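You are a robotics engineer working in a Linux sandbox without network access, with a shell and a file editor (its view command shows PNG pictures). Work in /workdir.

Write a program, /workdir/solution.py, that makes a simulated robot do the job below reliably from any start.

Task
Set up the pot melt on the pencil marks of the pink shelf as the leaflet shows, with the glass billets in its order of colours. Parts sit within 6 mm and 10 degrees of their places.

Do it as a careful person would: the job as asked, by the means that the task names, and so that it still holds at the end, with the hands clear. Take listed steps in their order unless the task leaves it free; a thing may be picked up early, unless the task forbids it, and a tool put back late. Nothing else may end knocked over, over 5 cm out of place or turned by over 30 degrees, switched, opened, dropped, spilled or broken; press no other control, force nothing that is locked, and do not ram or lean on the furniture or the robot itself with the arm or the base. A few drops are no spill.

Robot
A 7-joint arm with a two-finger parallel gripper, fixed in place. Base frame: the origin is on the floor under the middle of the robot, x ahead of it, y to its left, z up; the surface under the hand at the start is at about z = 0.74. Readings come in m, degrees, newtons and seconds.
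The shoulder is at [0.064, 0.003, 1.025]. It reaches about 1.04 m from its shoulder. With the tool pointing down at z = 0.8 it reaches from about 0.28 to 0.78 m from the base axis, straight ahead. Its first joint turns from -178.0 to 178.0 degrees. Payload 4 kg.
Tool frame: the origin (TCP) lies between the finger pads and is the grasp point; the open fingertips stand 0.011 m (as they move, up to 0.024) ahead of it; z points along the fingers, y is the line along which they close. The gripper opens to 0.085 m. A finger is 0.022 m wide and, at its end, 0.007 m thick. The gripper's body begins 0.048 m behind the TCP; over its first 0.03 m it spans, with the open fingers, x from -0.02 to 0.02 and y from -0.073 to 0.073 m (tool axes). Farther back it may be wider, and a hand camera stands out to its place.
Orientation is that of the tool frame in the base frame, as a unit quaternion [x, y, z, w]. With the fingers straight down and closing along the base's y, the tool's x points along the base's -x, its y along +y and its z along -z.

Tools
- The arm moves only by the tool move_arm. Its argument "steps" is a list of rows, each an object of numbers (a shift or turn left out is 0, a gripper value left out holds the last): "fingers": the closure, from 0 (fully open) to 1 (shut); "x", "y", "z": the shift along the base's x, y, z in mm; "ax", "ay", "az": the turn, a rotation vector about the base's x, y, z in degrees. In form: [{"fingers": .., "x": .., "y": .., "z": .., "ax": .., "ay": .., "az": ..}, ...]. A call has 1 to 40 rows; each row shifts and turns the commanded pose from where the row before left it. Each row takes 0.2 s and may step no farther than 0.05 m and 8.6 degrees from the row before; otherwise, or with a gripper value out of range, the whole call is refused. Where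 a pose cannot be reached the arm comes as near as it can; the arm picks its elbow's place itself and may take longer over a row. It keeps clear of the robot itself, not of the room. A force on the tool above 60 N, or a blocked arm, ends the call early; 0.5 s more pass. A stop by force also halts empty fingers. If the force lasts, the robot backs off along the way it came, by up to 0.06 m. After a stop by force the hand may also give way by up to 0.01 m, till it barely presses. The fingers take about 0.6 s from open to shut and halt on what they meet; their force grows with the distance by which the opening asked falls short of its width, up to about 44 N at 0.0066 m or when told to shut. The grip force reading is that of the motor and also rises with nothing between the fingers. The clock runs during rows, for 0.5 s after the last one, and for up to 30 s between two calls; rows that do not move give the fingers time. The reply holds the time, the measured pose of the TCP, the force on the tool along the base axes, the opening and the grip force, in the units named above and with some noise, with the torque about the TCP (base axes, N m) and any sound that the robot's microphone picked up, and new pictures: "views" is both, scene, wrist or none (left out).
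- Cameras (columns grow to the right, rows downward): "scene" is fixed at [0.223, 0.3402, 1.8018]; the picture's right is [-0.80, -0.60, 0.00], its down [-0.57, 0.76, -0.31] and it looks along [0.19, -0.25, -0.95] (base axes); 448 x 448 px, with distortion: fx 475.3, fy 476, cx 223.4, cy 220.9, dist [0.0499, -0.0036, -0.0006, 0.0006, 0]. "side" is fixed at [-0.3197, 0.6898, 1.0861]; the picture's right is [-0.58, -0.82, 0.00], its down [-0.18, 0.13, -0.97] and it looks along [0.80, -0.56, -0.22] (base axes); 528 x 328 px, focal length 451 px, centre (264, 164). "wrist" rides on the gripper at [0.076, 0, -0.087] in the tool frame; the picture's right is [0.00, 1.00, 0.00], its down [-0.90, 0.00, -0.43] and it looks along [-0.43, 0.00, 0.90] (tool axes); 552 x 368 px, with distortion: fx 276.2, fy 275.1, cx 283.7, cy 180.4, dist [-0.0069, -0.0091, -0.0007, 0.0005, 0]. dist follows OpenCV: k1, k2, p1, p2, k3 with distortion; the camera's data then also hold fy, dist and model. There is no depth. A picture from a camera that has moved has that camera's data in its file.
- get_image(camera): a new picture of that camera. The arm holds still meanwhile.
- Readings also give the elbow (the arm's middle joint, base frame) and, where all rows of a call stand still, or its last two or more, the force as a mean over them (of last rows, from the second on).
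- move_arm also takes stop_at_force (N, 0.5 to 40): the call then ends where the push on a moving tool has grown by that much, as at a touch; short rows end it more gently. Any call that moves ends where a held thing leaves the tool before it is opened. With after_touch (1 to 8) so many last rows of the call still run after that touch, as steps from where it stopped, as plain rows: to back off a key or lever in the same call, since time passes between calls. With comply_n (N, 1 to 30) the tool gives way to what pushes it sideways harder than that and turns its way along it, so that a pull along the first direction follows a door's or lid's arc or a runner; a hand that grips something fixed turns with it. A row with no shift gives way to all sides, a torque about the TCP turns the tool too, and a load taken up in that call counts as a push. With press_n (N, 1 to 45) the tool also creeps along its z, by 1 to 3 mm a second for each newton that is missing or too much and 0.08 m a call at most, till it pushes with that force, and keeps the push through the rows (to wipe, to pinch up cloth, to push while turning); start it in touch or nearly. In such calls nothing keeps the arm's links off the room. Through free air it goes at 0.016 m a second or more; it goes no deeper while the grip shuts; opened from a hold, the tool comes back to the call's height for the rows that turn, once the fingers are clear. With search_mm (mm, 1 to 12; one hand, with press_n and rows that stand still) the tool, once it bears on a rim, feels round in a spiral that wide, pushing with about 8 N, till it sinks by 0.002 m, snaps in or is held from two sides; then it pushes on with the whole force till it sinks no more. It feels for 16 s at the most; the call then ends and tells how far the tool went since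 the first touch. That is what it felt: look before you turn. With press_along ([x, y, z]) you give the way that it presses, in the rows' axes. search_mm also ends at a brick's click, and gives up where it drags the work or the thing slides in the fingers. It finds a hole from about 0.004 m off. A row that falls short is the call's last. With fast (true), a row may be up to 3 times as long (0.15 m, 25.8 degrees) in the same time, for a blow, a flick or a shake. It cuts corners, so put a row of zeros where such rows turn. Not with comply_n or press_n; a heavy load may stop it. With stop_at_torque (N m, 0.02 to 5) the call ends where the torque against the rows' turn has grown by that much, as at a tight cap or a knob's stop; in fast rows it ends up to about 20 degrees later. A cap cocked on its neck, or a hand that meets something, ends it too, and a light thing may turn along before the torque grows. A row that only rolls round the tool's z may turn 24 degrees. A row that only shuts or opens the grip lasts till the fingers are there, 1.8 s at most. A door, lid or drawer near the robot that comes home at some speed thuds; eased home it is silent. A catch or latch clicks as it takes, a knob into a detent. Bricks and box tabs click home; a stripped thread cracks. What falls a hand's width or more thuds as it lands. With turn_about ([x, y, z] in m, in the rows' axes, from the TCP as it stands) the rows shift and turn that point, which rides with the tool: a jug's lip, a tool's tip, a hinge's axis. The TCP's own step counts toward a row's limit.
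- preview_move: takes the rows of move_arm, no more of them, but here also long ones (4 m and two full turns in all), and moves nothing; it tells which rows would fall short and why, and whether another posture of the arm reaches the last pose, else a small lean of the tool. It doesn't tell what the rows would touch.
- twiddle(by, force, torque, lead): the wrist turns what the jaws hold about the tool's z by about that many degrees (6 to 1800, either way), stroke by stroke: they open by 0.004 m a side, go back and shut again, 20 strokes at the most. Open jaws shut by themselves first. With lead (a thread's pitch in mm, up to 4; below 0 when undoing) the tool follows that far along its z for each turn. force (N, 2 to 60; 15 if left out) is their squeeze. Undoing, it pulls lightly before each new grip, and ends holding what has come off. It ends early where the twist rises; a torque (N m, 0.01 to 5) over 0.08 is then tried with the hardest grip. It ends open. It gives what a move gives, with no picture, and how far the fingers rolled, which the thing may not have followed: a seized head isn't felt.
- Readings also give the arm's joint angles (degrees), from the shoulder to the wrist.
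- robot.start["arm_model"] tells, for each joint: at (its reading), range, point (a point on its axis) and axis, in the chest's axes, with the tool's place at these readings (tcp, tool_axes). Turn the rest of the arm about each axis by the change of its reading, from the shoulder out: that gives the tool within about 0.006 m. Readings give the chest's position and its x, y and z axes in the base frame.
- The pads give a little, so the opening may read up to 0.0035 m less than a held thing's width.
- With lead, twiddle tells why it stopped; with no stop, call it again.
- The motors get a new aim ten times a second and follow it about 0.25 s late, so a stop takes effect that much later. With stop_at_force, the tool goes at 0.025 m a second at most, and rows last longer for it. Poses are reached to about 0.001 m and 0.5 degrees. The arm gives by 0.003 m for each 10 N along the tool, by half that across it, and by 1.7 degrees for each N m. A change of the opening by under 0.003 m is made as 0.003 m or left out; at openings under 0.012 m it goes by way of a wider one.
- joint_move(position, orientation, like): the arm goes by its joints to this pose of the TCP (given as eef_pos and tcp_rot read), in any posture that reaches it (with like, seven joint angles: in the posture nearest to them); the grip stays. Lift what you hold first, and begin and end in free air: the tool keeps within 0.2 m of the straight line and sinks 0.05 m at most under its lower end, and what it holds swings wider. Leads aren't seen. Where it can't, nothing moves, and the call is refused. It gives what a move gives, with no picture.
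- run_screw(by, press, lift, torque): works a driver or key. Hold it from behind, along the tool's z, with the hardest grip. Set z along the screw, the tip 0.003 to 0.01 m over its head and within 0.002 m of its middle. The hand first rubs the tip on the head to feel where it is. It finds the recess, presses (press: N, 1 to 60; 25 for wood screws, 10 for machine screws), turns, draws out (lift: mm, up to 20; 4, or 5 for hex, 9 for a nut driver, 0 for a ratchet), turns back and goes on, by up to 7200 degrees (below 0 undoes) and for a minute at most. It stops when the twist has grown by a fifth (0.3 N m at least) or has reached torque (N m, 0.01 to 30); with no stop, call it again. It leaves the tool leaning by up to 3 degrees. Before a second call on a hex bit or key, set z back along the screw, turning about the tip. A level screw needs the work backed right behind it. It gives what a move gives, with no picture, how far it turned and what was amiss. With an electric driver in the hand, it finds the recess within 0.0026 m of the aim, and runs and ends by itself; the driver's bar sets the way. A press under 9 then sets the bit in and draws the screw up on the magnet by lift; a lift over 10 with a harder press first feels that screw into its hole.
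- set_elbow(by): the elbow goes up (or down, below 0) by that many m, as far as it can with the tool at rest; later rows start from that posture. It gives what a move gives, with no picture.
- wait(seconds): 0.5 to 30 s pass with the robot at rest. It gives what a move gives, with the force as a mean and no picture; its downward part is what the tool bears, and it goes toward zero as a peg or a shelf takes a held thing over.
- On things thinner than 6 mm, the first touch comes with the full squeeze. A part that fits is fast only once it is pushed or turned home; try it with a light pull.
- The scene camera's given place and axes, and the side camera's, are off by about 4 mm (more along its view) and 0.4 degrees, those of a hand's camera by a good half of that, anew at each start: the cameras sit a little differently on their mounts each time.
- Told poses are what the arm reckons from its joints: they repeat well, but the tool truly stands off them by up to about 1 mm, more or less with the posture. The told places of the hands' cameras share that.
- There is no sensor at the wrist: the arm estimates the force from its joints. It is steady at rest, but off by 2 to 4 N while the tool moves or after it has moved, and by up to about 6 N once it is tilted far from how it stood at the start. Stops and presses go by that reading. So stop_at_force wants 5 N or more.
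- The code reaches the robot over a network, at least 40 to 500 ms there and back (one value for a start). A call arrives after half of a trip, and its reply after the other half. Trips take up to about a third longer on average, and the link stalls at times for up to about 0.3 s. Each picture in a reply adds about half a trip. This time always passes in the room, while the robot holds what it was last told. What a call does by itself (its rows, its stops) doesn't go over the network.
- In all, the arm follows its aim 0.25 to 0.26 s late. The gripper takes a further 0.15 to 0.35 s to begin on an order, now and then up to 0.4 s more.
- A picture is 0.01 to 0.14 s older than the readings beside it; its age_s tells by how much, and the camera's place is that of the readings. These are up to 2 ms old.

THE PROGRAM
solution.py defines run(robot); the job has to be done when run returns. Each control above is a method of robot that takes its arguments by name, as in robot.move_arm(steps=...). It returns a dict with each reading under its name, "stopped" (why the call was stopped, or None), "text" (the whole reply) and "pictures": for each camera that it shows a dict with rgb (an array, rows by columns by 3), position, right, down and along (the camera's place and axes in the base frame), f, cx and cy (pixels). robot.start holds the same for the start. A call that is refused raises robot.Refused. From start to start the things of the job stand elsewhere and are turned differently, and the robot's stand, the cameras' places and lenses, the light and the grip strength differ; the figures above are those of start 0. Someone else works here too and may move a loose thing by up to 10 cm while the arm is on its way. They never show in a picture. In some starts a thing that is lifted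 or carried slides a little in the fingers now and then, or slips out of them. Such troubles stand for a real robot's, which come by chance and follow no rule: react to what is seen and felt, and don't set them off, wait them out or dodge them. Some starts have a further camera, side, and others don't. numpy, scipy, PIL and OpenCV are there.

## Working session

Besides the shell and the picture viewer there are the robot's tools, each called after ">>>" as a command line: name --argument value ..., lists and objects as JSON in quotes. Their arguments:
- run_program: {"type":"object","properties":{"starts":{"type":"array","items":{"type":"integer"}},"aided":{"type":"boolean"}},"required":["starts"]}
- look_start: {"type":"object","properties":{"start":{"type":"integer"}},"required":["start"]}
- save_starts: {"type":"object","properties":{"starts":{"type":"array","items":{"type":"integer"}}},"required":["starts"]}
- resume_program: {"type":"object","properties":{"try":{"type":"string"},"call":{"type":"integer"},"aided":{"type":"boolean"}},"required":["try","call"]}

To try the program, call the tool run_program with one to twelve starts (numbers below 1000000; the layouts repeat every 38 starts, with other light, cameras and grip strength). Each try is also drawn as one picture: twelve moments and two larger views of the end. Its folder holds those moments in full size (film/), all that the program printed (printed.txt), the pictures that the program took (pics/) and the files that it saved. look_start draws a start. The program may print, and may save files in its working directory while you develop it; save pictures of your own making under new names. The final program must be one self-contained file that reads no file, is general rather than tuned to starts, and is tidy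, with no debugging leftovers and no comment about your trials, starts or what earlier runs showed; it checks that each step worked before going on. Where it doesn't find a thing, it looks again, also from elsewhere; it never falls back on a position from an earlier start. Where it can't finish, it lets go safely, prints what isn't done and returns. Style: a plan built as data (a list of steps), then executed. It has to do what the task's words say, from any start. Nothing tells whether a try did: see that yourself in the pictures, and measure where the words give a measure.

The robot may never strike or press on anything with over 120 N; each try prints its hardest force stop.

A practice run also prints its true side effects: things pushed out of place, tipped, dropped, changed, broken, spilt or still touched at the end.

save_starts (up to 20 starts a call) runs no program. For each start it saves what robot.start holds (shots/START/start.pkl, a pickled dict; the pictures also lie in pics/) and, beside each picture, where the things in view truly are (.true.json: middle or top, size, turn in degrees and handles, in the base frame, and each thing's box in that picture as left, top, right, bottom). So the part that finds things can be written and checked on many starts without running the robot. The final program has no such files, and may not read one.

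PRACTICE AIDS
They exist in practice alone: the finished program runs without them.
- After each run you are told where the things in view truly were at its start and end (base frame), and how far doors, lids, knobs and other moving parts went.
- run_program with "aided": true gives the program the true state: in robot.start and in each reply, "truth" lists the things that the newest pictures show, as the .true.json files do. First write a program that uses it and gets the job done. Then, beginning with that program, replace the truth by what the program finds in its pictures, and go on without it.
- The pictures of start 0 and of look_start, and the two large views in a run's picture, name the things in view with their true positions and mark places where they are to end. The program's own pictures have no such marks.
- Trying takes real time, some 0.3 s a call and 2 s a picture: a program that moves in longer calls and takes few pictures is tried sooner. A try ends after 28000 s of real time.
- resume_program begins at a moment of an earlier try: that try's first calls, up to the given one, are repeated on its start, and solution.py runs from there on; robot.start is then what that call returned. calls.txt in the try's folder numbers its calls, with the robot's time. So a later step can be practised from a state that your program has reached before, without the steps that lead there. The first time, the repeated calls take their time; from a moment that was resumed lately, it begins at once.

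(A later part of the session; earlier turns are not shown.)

>>> run_program --starts '[197,198,199,200,201,202,203,204,205,206,207,208]'

```text
start 197: the program ran to its end; ended at 472 s after 297 calls; force stops 0; side effects: none; picture: runs/026_start197/film.png
truly, at the start (base frame, m): marked melt shelf middle [0.421, 0.106, 0.747], turned 103.0 degrees; steel melt ring middle [0.394, 0.353, 0.752], turned -108.0 degrees; fibre liner middle [0.473, -0.128, 0.759], turned 180.0 degrees; square shelf prop middle [0.493, 0.533, 0.765], turned 164.0 degrees; square shelf prop middle [0.396, 0.552, 0.765], turned 49.0 degrees; square shelf prop middle [0.374, -0.154, 0.765], turned 71.0 degrees; square shelf prop middle [0.597, 0.073, 0.765], turned -8.0 degrees; bridge bar middle [0.575, 0.378, 0.746], turned -35.0 degrees; bridge bar middle [0.65, 0.156, 0.746], turned 178.0 degrees; four-well crucible middle [0.577, -0.155, 0.755], turned -86.0 degrees; teal glass billet middle [0.713, -0.232, 0.764], turned -23.0 degrees; white glass billet middle [0.405, -0.363, 0.764], turned -140.0 degrees; red glass billet middle [0.362, -0.281, 0.764], turned 87.0 degrees; yellow glass billet middle [0.671, -0.306, 0.764], turned 4.0 degrees; pot melt leaflet middle [0.796, 0.025, 0.873], turned -94.0 degrees
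truly, at the end (base frame, m): marked melt shelf middle [0.421, 0.106, 0.747], turned 103.0 degrees; steel melt ring middle [0.421, 0.106, 0.766], turned 176.0 degrees; fibre liner middle [0.421, 0.106, 0.773], turned -127.0 degrees; square shelf prop middle [0.484, 0.183, 0.779], turned -166.0 degrees; square shelf prop middle [0.512, 0.066, 0.779], turned -77.0 degrees; square shelf prop middle [0.361, 0.03, 0.779], turned 103.0 degrees; square shelf prop middle [0.331, 0.146, 0.779], turned -76.0 degrees; bridge bar middle [0.435, 0.047, 0.81], turned -76.0 degrees; bridge bar middle [0.408, 0.164, 0.81], turned 103.0 degrees; four-well crucible middle [0.422, 0.106, 0.831], turned -76.0 degrees; teal glass billet middle [0.411, 0.147, 0.847], turned 13.0 degrees; white glass billet middle [0.418, 0.119, 0.847], turned -167.0 degrees; red glass billet middle [0.425, 0.093, 0.847], turned 104.0 degrees; yellow glass billet middle [0.432, 0.066, 0.847], turned 104.0 degrees; pot melt leaflet middle [0.796, 0.025, 0.873], turned -94.0 degrees
The pot melt is set up.

start 198: the program ran to its end; ended at 311 s after 192 calls; force stops 0; side effects: none; picture: runs/026_start198/film.png
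truly, at the start (base frame, m): marked melt shelf middle [0.472, 0.38, 0.747], turned 125.0 degrees; steel melt ring middle [0.123, 0.52, 0.752], turned -123.0 degrees; fibre liner middle [0.521, 0.082, 0.759], turned 53.0 degrees; square shelf prop middle [0.172, 0.663, 0.765], turned 135.0 degrees; square shelf prop middle [0.235, 0.701, 0.765], turned 124.0 degrees; square shelf prop middle [0.755, 0.068, 0.765], turned 49.0 degrees; square shelf prop middle [0.597, 0.205, 0.765], turned -108.0 degrees; bridge bar middle [0.022, 0.72, 0.746], turned 161.0 degrees; bridge bar middle [0.276, 0.645, 0.746], turned 124.0 degrees; four-well crucible middle [0.723, 0.318, 0.755], turned -144.0 degrees; teal glass billet middle [0.645, 0.013, 0.764], turned 83.0 degrees; white glass billet middle [0.637, 0.138, 0.764], turned -55.0 degrees; red glass billet middle [0.787, 0.14, 0.764], turned 98.0 degrees; yellow glass billet middle [0.322, 0.274, 0.764], turned -77.0 degrees
truly, at the end (base frame, m): marked melt shelf middle [0.472, 0.38, 0.747], turned 125.0 degrees; steel melt ring middle [0.477, 0.381, 0.766], turned -178.0 degrees; fibre liner middle [0.475, 0.382, 0.787], turned -152.0 degrees; square shelf prop middle [0.57, 0.375, 0.779], turned 34.0 degrees; square shelf prop middle [0.5, 0.475, 0.779], turned -145.0 degrees; square shelf prop middle [0.445, 0.286, 0.779], turned 125.0 degrees; square shelf prop middle [0.374, 0.385, 0.779], turned -145.0 degrees; bridge bar middle [0.02, 0.721, 0.746], turned 161.0 degrees; bridge bar middle [0.438, 0.429, 0.81], turned 125.0 degrees; four-well crucible middle [0.723, 0.318, 0.755], turned -144.0 degrees; teal glass billet middle [0.645, 0.013, 0.764], turned 83.0 degrees; white glass billet middle [0.637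, 0.138, 0.764], turned -55.0 degrees; red glass billet middle [0.787, 0.14, 0.764], turned 98.0 degrees; yellow glass billet middle [0.322, 0.274, 0.764], turned -77.0 degrees
Setback: the move was stopped: stopped in row 4: the held thing left the tool; the commanded pose is now the measured one
Setback: the robot refused a move: it found no way there; nothing moved
Setback: the robot refused a move: it found no way there; nothing moved
Setback: the robot refused a move: it found no way there; nothing moved
Setback: the robot refused a move: it found no way there; nothing moved
Not done: bar 2 on its props; crucible across the bars; yellow billet in its well; red billet in its well; white billet in its well; teal billet in its well

start 199: the program ran to its end; ended at 455 s after 293 calls; force stops 0; side effects: none; picture: runs/026_start199/film.png
truly, at the start (base frame, m): marked melt shelf middle [0.393, 0.326, 0.747], turned 134.0 degrees; steel melt ring middle [0.154, 0.397, 0.752], turned -128.0 degrees; fibre liner middle [0.5, 0.11, 0.759], turned 16.0 degrees; square shelf prop middle [0.017, 0.613, 0.765], turned 166.0 degrees; square shelf prop middle [0.125, 0.516, 0.765], turned -148.0 degrees; square shelf prop middle [0.588, 0.036, 0.765], turned -105.0 degrees; square shelf prop middle [0.587, 0.249, 0.765], turned 56.0 degrees; bridge bar middle [0.107, 0.653, 0.746], turned 33.0 degrees; bridge bar middle [0.297, 0.559, 0.746], turned 0.0 degrees; four-well crucible middle [0.77, 0.105, 0.755], turned -97.0 degrees; teal glass billet middle [0.502, -0.049, 0.764], turned -142.0 degrees; white glass billet middle [0.314, 0.196, 0.764], turned -84.0 degrees; red glass billet middle [0.68, 0.196, 0.764], turned 122.0 degrees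; yellow glass billet middle [0.351, 0.135, 0.764], turned 168.0 degrees; pot melt leaflet middle [0.644, 0.454, 0.873], turned -35.0 degrees
truly, at the end (base frame, m): marked melt shelf middle [0.393, 0.326, 0.747], turned 134.0 degrees; steel melt ring middle [0.394, 0.327, 0.766], turned -154.0 degrees; fibre liner middle [0.395, 0.328, 0.773], turned 48.0 degrees; square shelf prop middle [0.492, 0.338, 0.779], turned 134.0 degrees; square shelf prop middle [0.296, 0.317, 0.779], turned 134.0 degrees; square shelf prop middle [0.408, 0.425, 0.779], turned -46.0 degrees; square shelf prop middle [0.379, 0.23, 0.779], turned 134.0 degrees; bridge bar middle [0.436, 0.284, 0.81], turned -46.0 degrees; bridge bar middle [0.352, 0.37, 0.81], turned -46.0 degrees; four-well crucible middle [0.393, 0.327, 0.831], turned -46.0 degrees; teal glass billet middle [0.364, 0.356, 0.847], turned -137.0 degrees; white glass billet middle [0.383, 0.337, 0.847], turned -136.0 degrees; red glass billet middle [0.403, 0.316, 0.847], turned 134.0 degrees; yellow glass billet middle [0.423, 0.297, 0.847], turned -136.0 degrees; pot melt leaflet middle [0.644, 0.454, 0.873], turned -35.0 degrees
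The pot melt is set up.

start 200: the program ran to its end; ended at 473 s after 297 calls; force stops 0; side effects: none; picture: runs/026_start200/film.png
truly, at the start (base frame, m): marked melt shelf middle [0.433, 0.025, 0.747], turned -178.0 degrees; steel melt ring middle [0.436, 0.294, 0.752], turned -143.0 degrees; fibre liner middle [0.33, -0.235, 0.759], turned 42.0 degrees; square shelf prop middle [0.261, 0.288, 0.765], turned -12.0 degrees; square shelf prop middle [0.704, 0.335, 0.765], turned -23.0 degrees; square shelf prop middle [0.498, -0.271, 0.765], turned 116.0 degrees; square shelf prop middle [0.615, -0.354, 0.765], turned -9.0 degrees; bridge bar middle [0.425, 0.473, 0.746], turned -65.0 degrees; bridge bar middle [0.58, 0.337, 0.746], turned 15.0 degrees; four-well crucible middle [0.62, -0.223, 0.755], turned 156.0 degrees; teal glass billet middle [0.515, -0.144, 0.764], turned 59.0 degrees; white glass billet middle [0.491, -0.195, 0.764], turned -121.0 degrees; red glass billet middle [0.268, -0.073, 0.764], turned -41.0 degrees; yellow glass billet middle [0.462, -0.139, 0.764], turned 58.0 degrees; pot melt leaflet middle [0.75, 0.057, 0.873], turned -87.0 degrees
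truly, at the end (base frame, m): marked melt shelf middle [0.433, 0.025, 0.747], turned -178.0 degrees; steel melt ring middle [0.434, 0.025, 0.766], turned -141.0 degrees; fibre liner middle [0.434, 0.024, 0.773], turned -179.0 degrees; square shelf prop middle [0.371, 0.101, 0.779], turned 92.0 degrees; square shelf prop middle [0.492, 0.103, 0.779], turned 92.0 degrees; square shelf prop middle [0.375, -0.055, 0.779], turned -88.0 degrees; square shelf prop middle [0.496, -0.051, 0.779], turned -178.0 degrees; bridge bar middle [0.494, 0.027, 0.81], turned 2.0 degrees; bridge bar middle [0.374, 0.023, 0.81], turned -178.0 degrees; four-well crucible middle [0.434, 0.024, 0.831], turned -178.0 degrees; teal glass billet middle [0.393, 0.023, 0.847], turned 91.0 degrees; white glass billet middle [0.42, 0.023, 0.847], turned -88.0 degrees; red glass billet middle [0.447, 0.025, 0.847], turned 1.0 degrees; yellow glass billet middle [0.475, 0.026, 0.847], turned -178.0 degrees; pot melt leaflet middle [0.75, 0.057, 0.873], turned -87.0 degrees
The pot melt is set up.

start 201: the program ran to its end; ended at 792 s after 458 calls; force stops 0; side effects: none; picture: runs/026_start201/film.png
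truly, at the start (base frame, m): marked melt shelf middle [0.346, 0.377, 0.747], turned -45.0 degrees; steel melt ring middle [0.124, 0.478, 0.752], turned 147.0 degrees; fibre liner middle [0.438, 0.191, 0.759], turned -45.0 degrees; square shelf prop middle [0.264, 0.668, 0.765], turned -145.0 degrees; square shelf prop middle [0.028, 0.628, 0.765], turned 116.0 degrees; square shelf prop middle [0.551, 0.302, 0.765], turned -153.0 degrees; square shelf prop middle [0.572, 0.15, 0.765], turned 169.0 degrees; bridge bar middle [0.114, 0.791, 0.746], turned -10.0 degrees; bridge bar middle [0.233, 0.602, 0.746], turned -129.0 degrees; four-well crucible middle [0.613, 0.325, 0.755], turned -40.0 degrees; teal glass billet middle [0.526, 0.124, 0.764], turned -114.0 degrees; white glass billet middle [0.445, 0.064, 0.764], turned 21.0 degrees; red glass billet middle [0.311, 0.162, 0.764], turned -86.0 degrees; yellow glass billet middle [0.228, 0.23, 0.764], turned 86.0 degrees; pot melt leaflet middle [0.557, 0.612, 0.873], turned -52.0 degrees
truly, at the end (base frame, m): marked melt shelf middle [0.346, 0.377, 0.747], turned -45.0 degrees; steel melt ring middle [0.345, 0.383, 0.766], turned 104.0 degrees; fibre liner middle [0.344, 0.384, 0.773], turned 31.0 degrees; square shelf prop middle [0.248, 0.365, 0.779], turned 135.0 degrees; square shelf prop middle [0.359, 0.476, 0.779], turned 45.0 degrees; square shelf prop middle [0.332, 0.28, 0.779], turned -46.0 degrees; square shelf prop middle [0.444, 0.391, 0.779], turned -134.0 degrees; bridge bar middle [0.388, 0.335, 0.81], turned -45.0 degrees; bridge bar middle [0.303, 0.42, 0.81], turned 135.0 degrees; four-well crucible middle [0.343, 0.379, 0.831], turned -45.0 degrees; teal glass billet middle [0.313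, 0.41, 0.847], turned 45.0 degrees; white glass billet middle [0.334, 0.389, 0.847], turned 46.0 degrees; red glass billet middle [0.352, 0.37, 0.847], turned 45.0 degrees; yellow glass billet middle [0.372, 0.349, 0.847], turned 45.0 degrees; pot melt leaflet middle [0.557, 0.612, 0.873], turned -52.0 degrees
Setback: the fibre liner did not stay where it was set down
The pot melt is set up.

start 202: the program ran to its end; ended at 486 s after 295 calls; force stops 0; side effects: none; picture: runs/026_start202/film.png
truly, at the start (base frame, m): marked melt shelf middle [0.411, 0.324, 0.747], turned -46.0 degrees; steel melt ring middle [0.145, 0.434, 0.752], turned -22.0 degrees; fibre liner middle [0.464, 0.057, 0.759], turned -58.0 degrees; square shelf prop middle [0.201, 0.3, 0.765], turned 29.0 degrees; square shelf prop middle [0.189, 0.616, 0.765], turned -139.0 degrees; square shelf prop middle [0.628, 0.066, 0.765], turned 147.0 degrees; square shelf prop middle [0.648, 0.272, 0.765], turned -61.0 degrees; bridge bar middle [0.155, 0.705, 0.746], turned -37.0 degrees; bridge bar middle [0.28, 0.542, 0.746], turned 6.0 degrees; four-well crucible middle [0.659, 0.147, 0.755], turned 152.0 degrees; teal glass billet middle [0.593, 0.241, 0.764], turned 173.0 degrees; white glass billet middle [0.504, 0.216, 0.764], turned -130.0 degrees; red glass billet middle [0.602, -0.06, 0.764], turned -21.0 degrees; yellow glass billet middle [0.751, 0.291, 0.764], turned 89.0 degrees
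truly, at the end (base frame, m): marked melt shelf middle [0.411, 0.324, 0.747], turned -46.0 degrees; steel melt ring middle [0.414, 0.322, 0.766], turned -67.0 degrees; fibre liner middle [0.413, 0.322, 0.773], turned 117.0 degrees; square shelf prop middle [0.315, 0.313, 0.779], turned -45.0 degrees; square shelf prop middle [0.425, 0.423, 0.779], turned 135.0 degrees; square shelf prop middle [0.51, 0.336, 0.779], turned -135.0 degrees; square shelf prop middle [0.398, 0.227, 0.779], turned -135.0 degrees; bridge bar middle [0.454, 0.281, 0.81], turned -45.0 degrees; bridge bar middle [0.37, 0.366, 0.81], turned -46.0 degrees; four-well crucible middle [0.412, 0.323, 0.831], turned 135.0 degrees; teal glass billet middle [0.383, 0.352, 0.847], turned -136.0 degrees; white glass billet middle [0.403, 0.333, 0.847], turned -135.0 degrees; red glass billet middle [0.423, 0.313, 0.847], turned -45.0 degrees; yellow glass billet middle [0.442, 0.293, 0.847], turned 45.0 degrees; pot melt leaflet middle [0.625, 0.553, 0.873], turned -39.0 degrees
The pot melt is set up.

start 203: the program ran to its end; ended at 502 s after 313 calls; force stops 0; side effects: none; picture: runs/026_start203/film.png
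truly, at the start (base frame, m): marked melt shelf middle [0.33, 0.406, 0.747], turned -45.0 degrees; steel melt ring middle [0.078, 0.459, 0.752], turned -57.0 degrees; fibre liner middle [0.415, 0.158, 0.759], turned -39.0 degrees; square shelf prop middle [0.33, 0.619, 0.765], turned 38.0 degrees; square shelf prop middle [0.024, 0.555, 0.765], turned -38.0 degrees; square shelf prop middle [0.482, 0.342, 0.765], turned -60.0 degrees; square shelf prop middle [0.545, 0.088, 0.765], turned -42.0 degrees; bridge bar middle [0.161, 0.602, 0.746], turned 58.0 degrees; bridge bar middle [0.219, 0.682, 0.746], turned 60.0 degrees; four-well crucible middle [0.69, 0.181, 0.755], turned 45.0 degrees; teal glass billet middle [0.46, 0.071, 0.764], turned -59.0 degrees; white glass billet middle [0.496, 0.481, 0.764], turned 66.0 degrees; red glass billet middle [0.634, 0.312, 0.764], turned -48.0 degrees; yellow glass billet middle [0.56, 0.294, 0.764], turned 152.0 degrees
truly, at the end (base frame, m): marked melt shelf middle [0.33, 0.406, 0.747], turned -45.0 degrees; steel melt ring middle [0.332, 0.404, 0.766], turned -101.0 degrees; fibre liner middle [0.332, 0.405, 0.773], turned -4.0 degrees; square shelf prop middle [0.233, 0.394, 0.779], turned -45.0 degrees; square shelf prop middle [0.345, 0.505, 0.779], turned -135.0 degrees; square shelf prop middle [0.318, 0.309, 0.779], turned -135.0 degrees; square shelf prop middle [0.429, 0.419, 0.779], turned 45.0 degrees; bridge bar middle [0.288, 0.449, 0.81], turned -45.0 degrees; bridge bar middle [0.373, 0.364, 0.81], turned -45.0 degrees; four-well crucible middle [0.331, 0.406, 0.831], turned 135.0 degrees; teal glass billet middle [0.302, 0.436, 0.847], turned 135.0 degrees; white glass billet middle [0.322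, 0.416, 0.847], turned 135.0 degrees; red glass billet middle [0.342, 0.395, 0.847], turned -45.0 degrees; yellow glass billet middle [0.361, 0.377, 0.847], turned -136.0 degrees; pot melt leaflet middle [0.562, 0.61, 0.873], turned -43.0 degrees
The pot melt is set up.

start 204: the program ran to its end; ended at 461 s after 298 calls; force stops 0; side effects: none; picture: runs/026_start204/film.png
truly, at the start (base frame, m): marked melt shelf middle [0.462, 0.345, 0.747], turned -46.0 degrees; steel melt ring middle [0.24, 0.468, 0.752], turned -31.0 degrees; fibre liner middle [0.572, 0.055, 0.759], turned -68.0 degrees; square shelf prop middle [0.175, 0.377, 0.765], turned 137.0 degrees; square shelf prop middle [0.175, 0.595, 0.765], turned -150.0 degrees; square shelf prop middle [0.694, 0.109, 0.765], turned -125.0 degrees; square shelf prop middle [0.648, -0.037, 0.765], turned 65.0 degrees; bridge bar middle [0.333, 0.553, 0.746], turned 50.0 degrees; bridge bar middle [0.488, 0.552, 0.746], turned -136.0 degrees; four-well crucible middle [0.78, 0.206, 0.755], turned 113.0 degrees; teal glass billet middle [0.617, 0.228, 0.764], turned -45.0 degrees; white glass billet middle [0.824, 0.061, 0.764], turned -37.0 degrees; red glass billet middle [0.512, 0.171, 0.764], turned -61.0 degrees; yellow glass billet middle [0.767, 0.102, 0.764], turned 107.0 degrees
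truly, at the end (base frame, m): marked melt shelf middle [0.462, 0.345, 0.747], turned -46.0 degrees; steel melt ring middle [0.462, 0.345, 0.766], turned -77.0 degrees; fibre liner middle [0.462, 0.346, 0.773], turned -17.0 degrees; square shelf prop middle [0.365, 0.336, 0.779], turned 44.0 degrees; square shelf prop middle [0.477, 0.443, 0.779], turned 134.0 degrees; square shelf prop middle [0.447, 0.248, 0.779], turned -45.0 degrees; square shelf prop middle [0.561, 0.356, 0.779], turned 134.0 degrees; bridge bar middle [0.503, 0.301, 0.81], turned -46.0 degrees; bridge bar middle [0.419, 0.388, 0.81], turned 134.0 degrees; four-well crucible middle [0.461, 0.345, 0.831], turned 134.0 degrees; teal glass billet middle [0.431, 0.376, 0.847], turned -46.0 degrees; white glass billet middle [0.451, 0.355, 0.847], turned -46.0 degrees; red glass billet middle [0.472, 0.334, 0.847], turned -46.0 degrees; yellow glass billet middle [0.49, 0.314, 0.847], turned 44.0 degrees; pot melt leaflet middle [0.651, 0.581, 0.873], turned -46.0 degrees
Setback: the steel ring or a thing next to it is not where it was
The pot melt is set up.

start 205: the program ran to its end; ended at 622 s after 341 calls; force stops 0; side effects: none; picture: runs/026_start205/film.png
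truly, at the start (base frame, m): marked melt shelf middle [0.465, 0.279, 0.747], turned 142.0 degrees; steel melt ring middle [0.244, 0.46, 0.752], turned 117.0 degrees; fibre liner middle [0.595, 0.087, 0.759], turned 47.0 degrees; square shelf prop middle [0.268, 0.67, 0.765], turned 160.0 degrees; square shelf prop middle [0.158, 0.371, 0.765], turned 128.0 degrees; square shelf prop middle [0.742, 0.094, 0.765], turned -77.0 degrees; square shelf prop middle [0.681, 0.208, 0.765], turned 25.0 degrees; bridge bar middle [0.329, 0.541, 0.746], turned 44.0 degrees; bridge bar middle [0.413, 0.623, 0.746], turned 152.0 degrees; four-well crucible middle [0.746, 0.228, 0.755], turned -39.0 degrees; teal glass billet middle [0.652, 0.245, 0.764], turned -111.0 degrees; white glass billet middle [0.701, -0.001, 0.764], turned 152.0 degrees; red glass billet middle [0.899, 0.207, 0.764], turned -96.0 degrees; yellow glass billet middle [0.505, 0.034, 0.764], turned -129.0 degrees
truly, at the end (base frame, m): marked melt shelf middle [0.465, 0.279, 0.747], turned 142.0 degrees; steel melt ring middle [0.465, 0.276, 0.766], turned 79.0 degrees; fibre liner middle [0.465, 0.278, 0.773], turned -177.0 degrees; square shelf prop middle [0.468, 0.377, 0.779], turned 52.0 degrees; square shelf prop middle [0.371, 0.255, 0.779], turned 52.0 degrees; square shelf prop middle [0.561, 0.303, 0.779], turned -128.0 degrees; square shelf prop middle [0.465, 0.181, 0.779], turned -38.0 degrees; bridge bar middle [0.419, 0.316, 0.81], turned -38.0 degrees; bridge bar middle [0.513, 0.242, 0.81], turned 142.0 degrees; four-well crucible middle [0.466, 0.279, 0.831], turned -38.0 degrees; teal glass billet middle [0.434, 0.304, 0.847], turned 142.0 degrees; white glass billet middle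 [0.455, 0.289, 0.847], turned 142.0 degrees; red glass billet middle [0.476, 0.271, 0.847], turned -127.0 degrees; yellow glass billet middle [0.5, 0.254, 0.847], turned -38.0 degrees; pot melt leaflet middle [0.721, 0.508, 0.873], turned -57.0 degrees
Setback: the move was stopped: stopped in row 5: the held thing left the tool; the commanded pose is now the measured one
The pot melt is set up.

start 206: the program ran to its end; ended at 482 s after 298 calls; force stops 0; side effects: none; picture: runs/026_start206/film.png
truly, at the start (base frame, m): marked melt shelf middle [0.405, 0.313, 0.747], turned 36.0 degrees; steel melt ring middle [0.237, 0.486, 0.752], turned -171.0 degrees; fibre liner middle [0.544, 0.156, 0.759], turned -45.0 degrees; square shelf prop middle [0.061, 0.461, 0.765], turned -66.0 degrees; square shelf prop middle [0.005, 0.552, 0.765], turned -4.0 degrees; square shelf prop middle [0.452, 0.109, 0.765], turned -102.0 degrees; square shelf prop middle [0.643, 0.385, 0.765], turned 78.0 degrees; bridge bar middle [0.168, 0.694, 0.746], turned -53.0 degrees; bridge bar middle [0.376, 0.695, 0.746], turned -75.0 degrees; four-well crucible middle [0.668, 0.272, 0.755], turned 69.0 degrees; teal glass billet middle [0.727, 0.02, 0.764], turned 54.0 degrees; white glass billet middle [0.661, 0.043, 0.764], turned 81.0 degrees; red glass billet middle [0.689, 0.174, 0.764], turned -96.0 degrees; yellow glass billet middle [0.508, 0.451, 0.764], turned -11.0 degrees
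truly, at the end (base frame, m): marked melt shelf middle [0.405, 0.313, 0.747], turned 36.0 degrees; steel melt ring middle [0.406, 0.314, 0.766], turned -134.0 degrees; fibre liner middle [0.406, 0.315, 0.773], turned -48.0 degrees; square shelf prop middle [0.31, 0.341, 0.779], turned -54.0 degrees; square shelf prop middle [0.406, 0.412, 0.779], turned -54.0 degrees; square shelf prop middle [0.402, 0.215, 0.779], turned 36.0 degrees; square shelf prop middle [0.501, 0.286, 0.779], turned -54.0 degrees; bridge bar middle [0.455, 0.348, 0.81], turned 36.0 degrees; bridge bar middle [0.357, 0.278, 0.81], turned 36.0 degrees; four-well crucible middle [0.406, 0.314, 0.831], turned 36.0 degrees; teal glass billet middle [0.372, 0.289, 0.847], turned 126.0 degrees; white glass billet middle [0.393, 0.305, 0.847], turned 36.0 degrees; red glass billet middle [0.416, 0.321, 0.847], turned -144.0 degrees; yellow glass billet middle [0.44, 0.337, 0.847], turned 126.0 degrees; pot melt leaflet middle [0.673, 0.579, 0.873], turned -39.0 degrees
The pot melt is set up.

start 207: the program ran to its end; ended at 549 s after 287 calls; force stops 0; side effects: none; picture: runs/026_start207/film.png
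truly, at the start (base frame, m): marked melt shelf middle [0.437, 0.307, 0.747], turned 132.0 degrees; steel melt ring middle [0.286, 0.476, 0.752], turned -64.0 degrees; fibre liner middle [0.528, 0.097, 0.759], turned -35.0 degrees; square shelf prop middle [0.163, 0.535, 0.765], turned -47.0 degrees; square shelf prop middle [0.406, 0.73, 0.765], turned -169.0 degrees; square shelf prop middle [0.781, 0.296, 0.765], turned -32.0 degrees; square shelf prop middle [0.745, 0.227, 0.765], turned 115.0 degrees; bridge bar middle [0.364, 0.576, 0.746], turned 44.0 degrees; bridge bar middle [0.414, 0.646, 0.746], turned -131.0 degrees; four-well crucible middle [0.686, 0.358, 0.755], turned -62.0 degrees; teal glass billet middle [0.599, 0.215, 0.764], turned -66.0 degrees; white glass billet middle [0.642, 0.191, 0.764], turned 71.0 degrees; red glass billet middle [0.628, 0.046, 0.764], turned -98.0 degrees; yellow glass billet middle [0.563, 0.413, 0.764], turned 33.0 degrees; pot melt leaflet middle [0.708, 0.612, 0.873], turned -41.0 degrees
truly, at the end (base frame, m): marked melt shelf middle [0.437, 0.307, 0.747], turned 132.0 degrees; steel melt ring middle [0.439, 0.307, 0.766], turned -112.0 degrees; fibre liner middle [0.439, 0.305, 0.773], turned 7.0 degrees; square shelf prop middle [0.34, 0.301, 0.779], turned -139.0 degrees; square shelf prop middle [0.454, 0.405, 0.779], turned -138.0 degrees; square shelf prop middle [0.536, 0.313, 0.779], turned -138.0 degrees; square shelf prop middle [0.42, 0.21, 0.779], turned 42.0 degrees; bridge bar middle [0.398, 0.351, 0.81], turned -49.0 degrees; bridge bar middle [0.477, 0.261, 0.81], turned 132.0 degrees; four-well crucible middle [0.437, 0.307, 0.831], turned -48.0 degrees; teal glass billet middle [0.41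, 0.338, 0.847], turned -48.0 degrees; white glass billet middle [0.427, 0.318, 0.847], turned 42.0 degrees; red glass billet middle [0.447, 0.296, 0.847], turned -49.0 degrees; yellow glass billet middle [0.464, 0.275, 0.847], turned -48.0 degrees; pot melt leaflet middle [0.708, 0.612, 0.873], turned -41.0 degrees
The pot melt is set up.

start 208: the program ran to its end; ended at 539 s after 311 calls; force stops 0; side effects: none; picture: runs/026_start208/film.png
truly, at the start (base frame, m): marked melt shelf middle [0.461, 0.007, 0.747], turned -86.0 degrees; steel melt ring middle [0.339, 0.231, 0.752], turned -168.0 degrees; fibre liner middle [0.348, -0.257, 0.759], turned -112.0 degrees; square shelf prop middle [0.291, 0.053, 0.765], turned -13.0 degrees; square shelf prop middle [0.317, 0.419, 0.765], turned -122.0 degrees; square shelf prop middle [0.495, -0.424, 0.765], turned 88.0 degrees; square shelf prop middle [0.49, -0.368, 0.765], turned 52.0 degrees; bridge bar middle [0.509, 0.259, 0.746], turned -7.0 degrees; bridge bar middle [0.654, 0.269, 0.746], turned -53.0 degrees; four-well crucible middle [0.607, -0.316, 0.755], turned 86.0 degrees; teal glass billet middle [0.627, -0.003, 0.764], turned -124.0 degrees; white glass billet middle [0.642, -0.124, 0.764], turned 152.0 degrees; red glass billet middle [0.552, -0.229, 0.764], turned -84.0 degrees; yellow glass billet middle [0.385, -0.434, 0.764], turned -159.0 degrees; pot melt leaflet middle [0.775, -0.036, 0.873], turned -91.0 degrees
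truly, at the end (base frame, m): marked melt shelf middle [0.461, 0.007, 0.747], turned -86.0 degrees; steel melt ring middle [0.463, 0.007, 0.766], turned 106.0 degrees; fibre liner middle [0.463, 0.007, 0.773], turned -16.0 degrees; square shelf prop middle [0.381, 0.062, 0.779], turned 4.0 degrees; square shelf prop middle [0.538, 0.071, 0.779], turned 93.0 degrees; square shelf prop middle [0.544, -0.048, 0.779], turned -176.0 degrees; square shelf prop middle [0.389, -0.059, 0.779], turned 93.0 degrees; bridge bar middle [0.458, 0.066, 0.81], turned -87.0 degrees; bridge bar middle [0.465, -0.053, 0.81], turned -86.0 degrees; four-well crucible middle [0.462, 0.006, 0.831], turned 94.0 degrees; teal glass billet middle [0.46, 0.047, 0.847], turned -176.0 degrees; white glass billet middle [0.462, 0.019, 0.847], turned -176.0 degrees; red glass billet middle [0.463, -0.009, 0.847], turned -86.0 degrees; yellow glass billet middle [0.466, -0.035, 0.847], turned -86.0 degrees; pot melt leaflet middle [0.775, -0.036, 0.873], turned -91.0 degrees
The pot melt is set up.
```

```bash
cd /workdir; ls; wc -l src/*.py; cat runs/026_start198/printed.txt; cat runs/026_start201/printed.txt; ls runs/026_start198 runs/026_start201
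```

```text
build.sh
dev
pics
runs
shots
solution.py
src
start0
v
  276 src/a_model.py
  236 src/b_find.py
  289 src/b_fit.py
  126 src/b_scene.py
  240 src/c_arm.py
  409 src/d_job.py
 1576 total
Setback: the move was stopped: stopped in row 4: the held thing left the tool; the commanded pose is now the measured one
Setback: the robot refused a move: it found no way there; nothing moved
Setback: the robot refused a move: it found no way there; nothing moved
Setback: the robot refused a move: it found no way there; nothing moved
Setback: the robot refused a move: it found no way there; nothing moved
Not done: bar 2 on its props; crucible across the bars; yellow billet in its well; red billet in its well; white billet in its well; teal billet in its well
Setback: the fibre liner did not stay where it was set down
The pot melt is set up.
runs/026_start198:
calls.txt
film
film.png
pics
printed.txt
solution.py

runs/026_start201:
calls.txt
film
film.png
pics
printed.txt
solution.py
```

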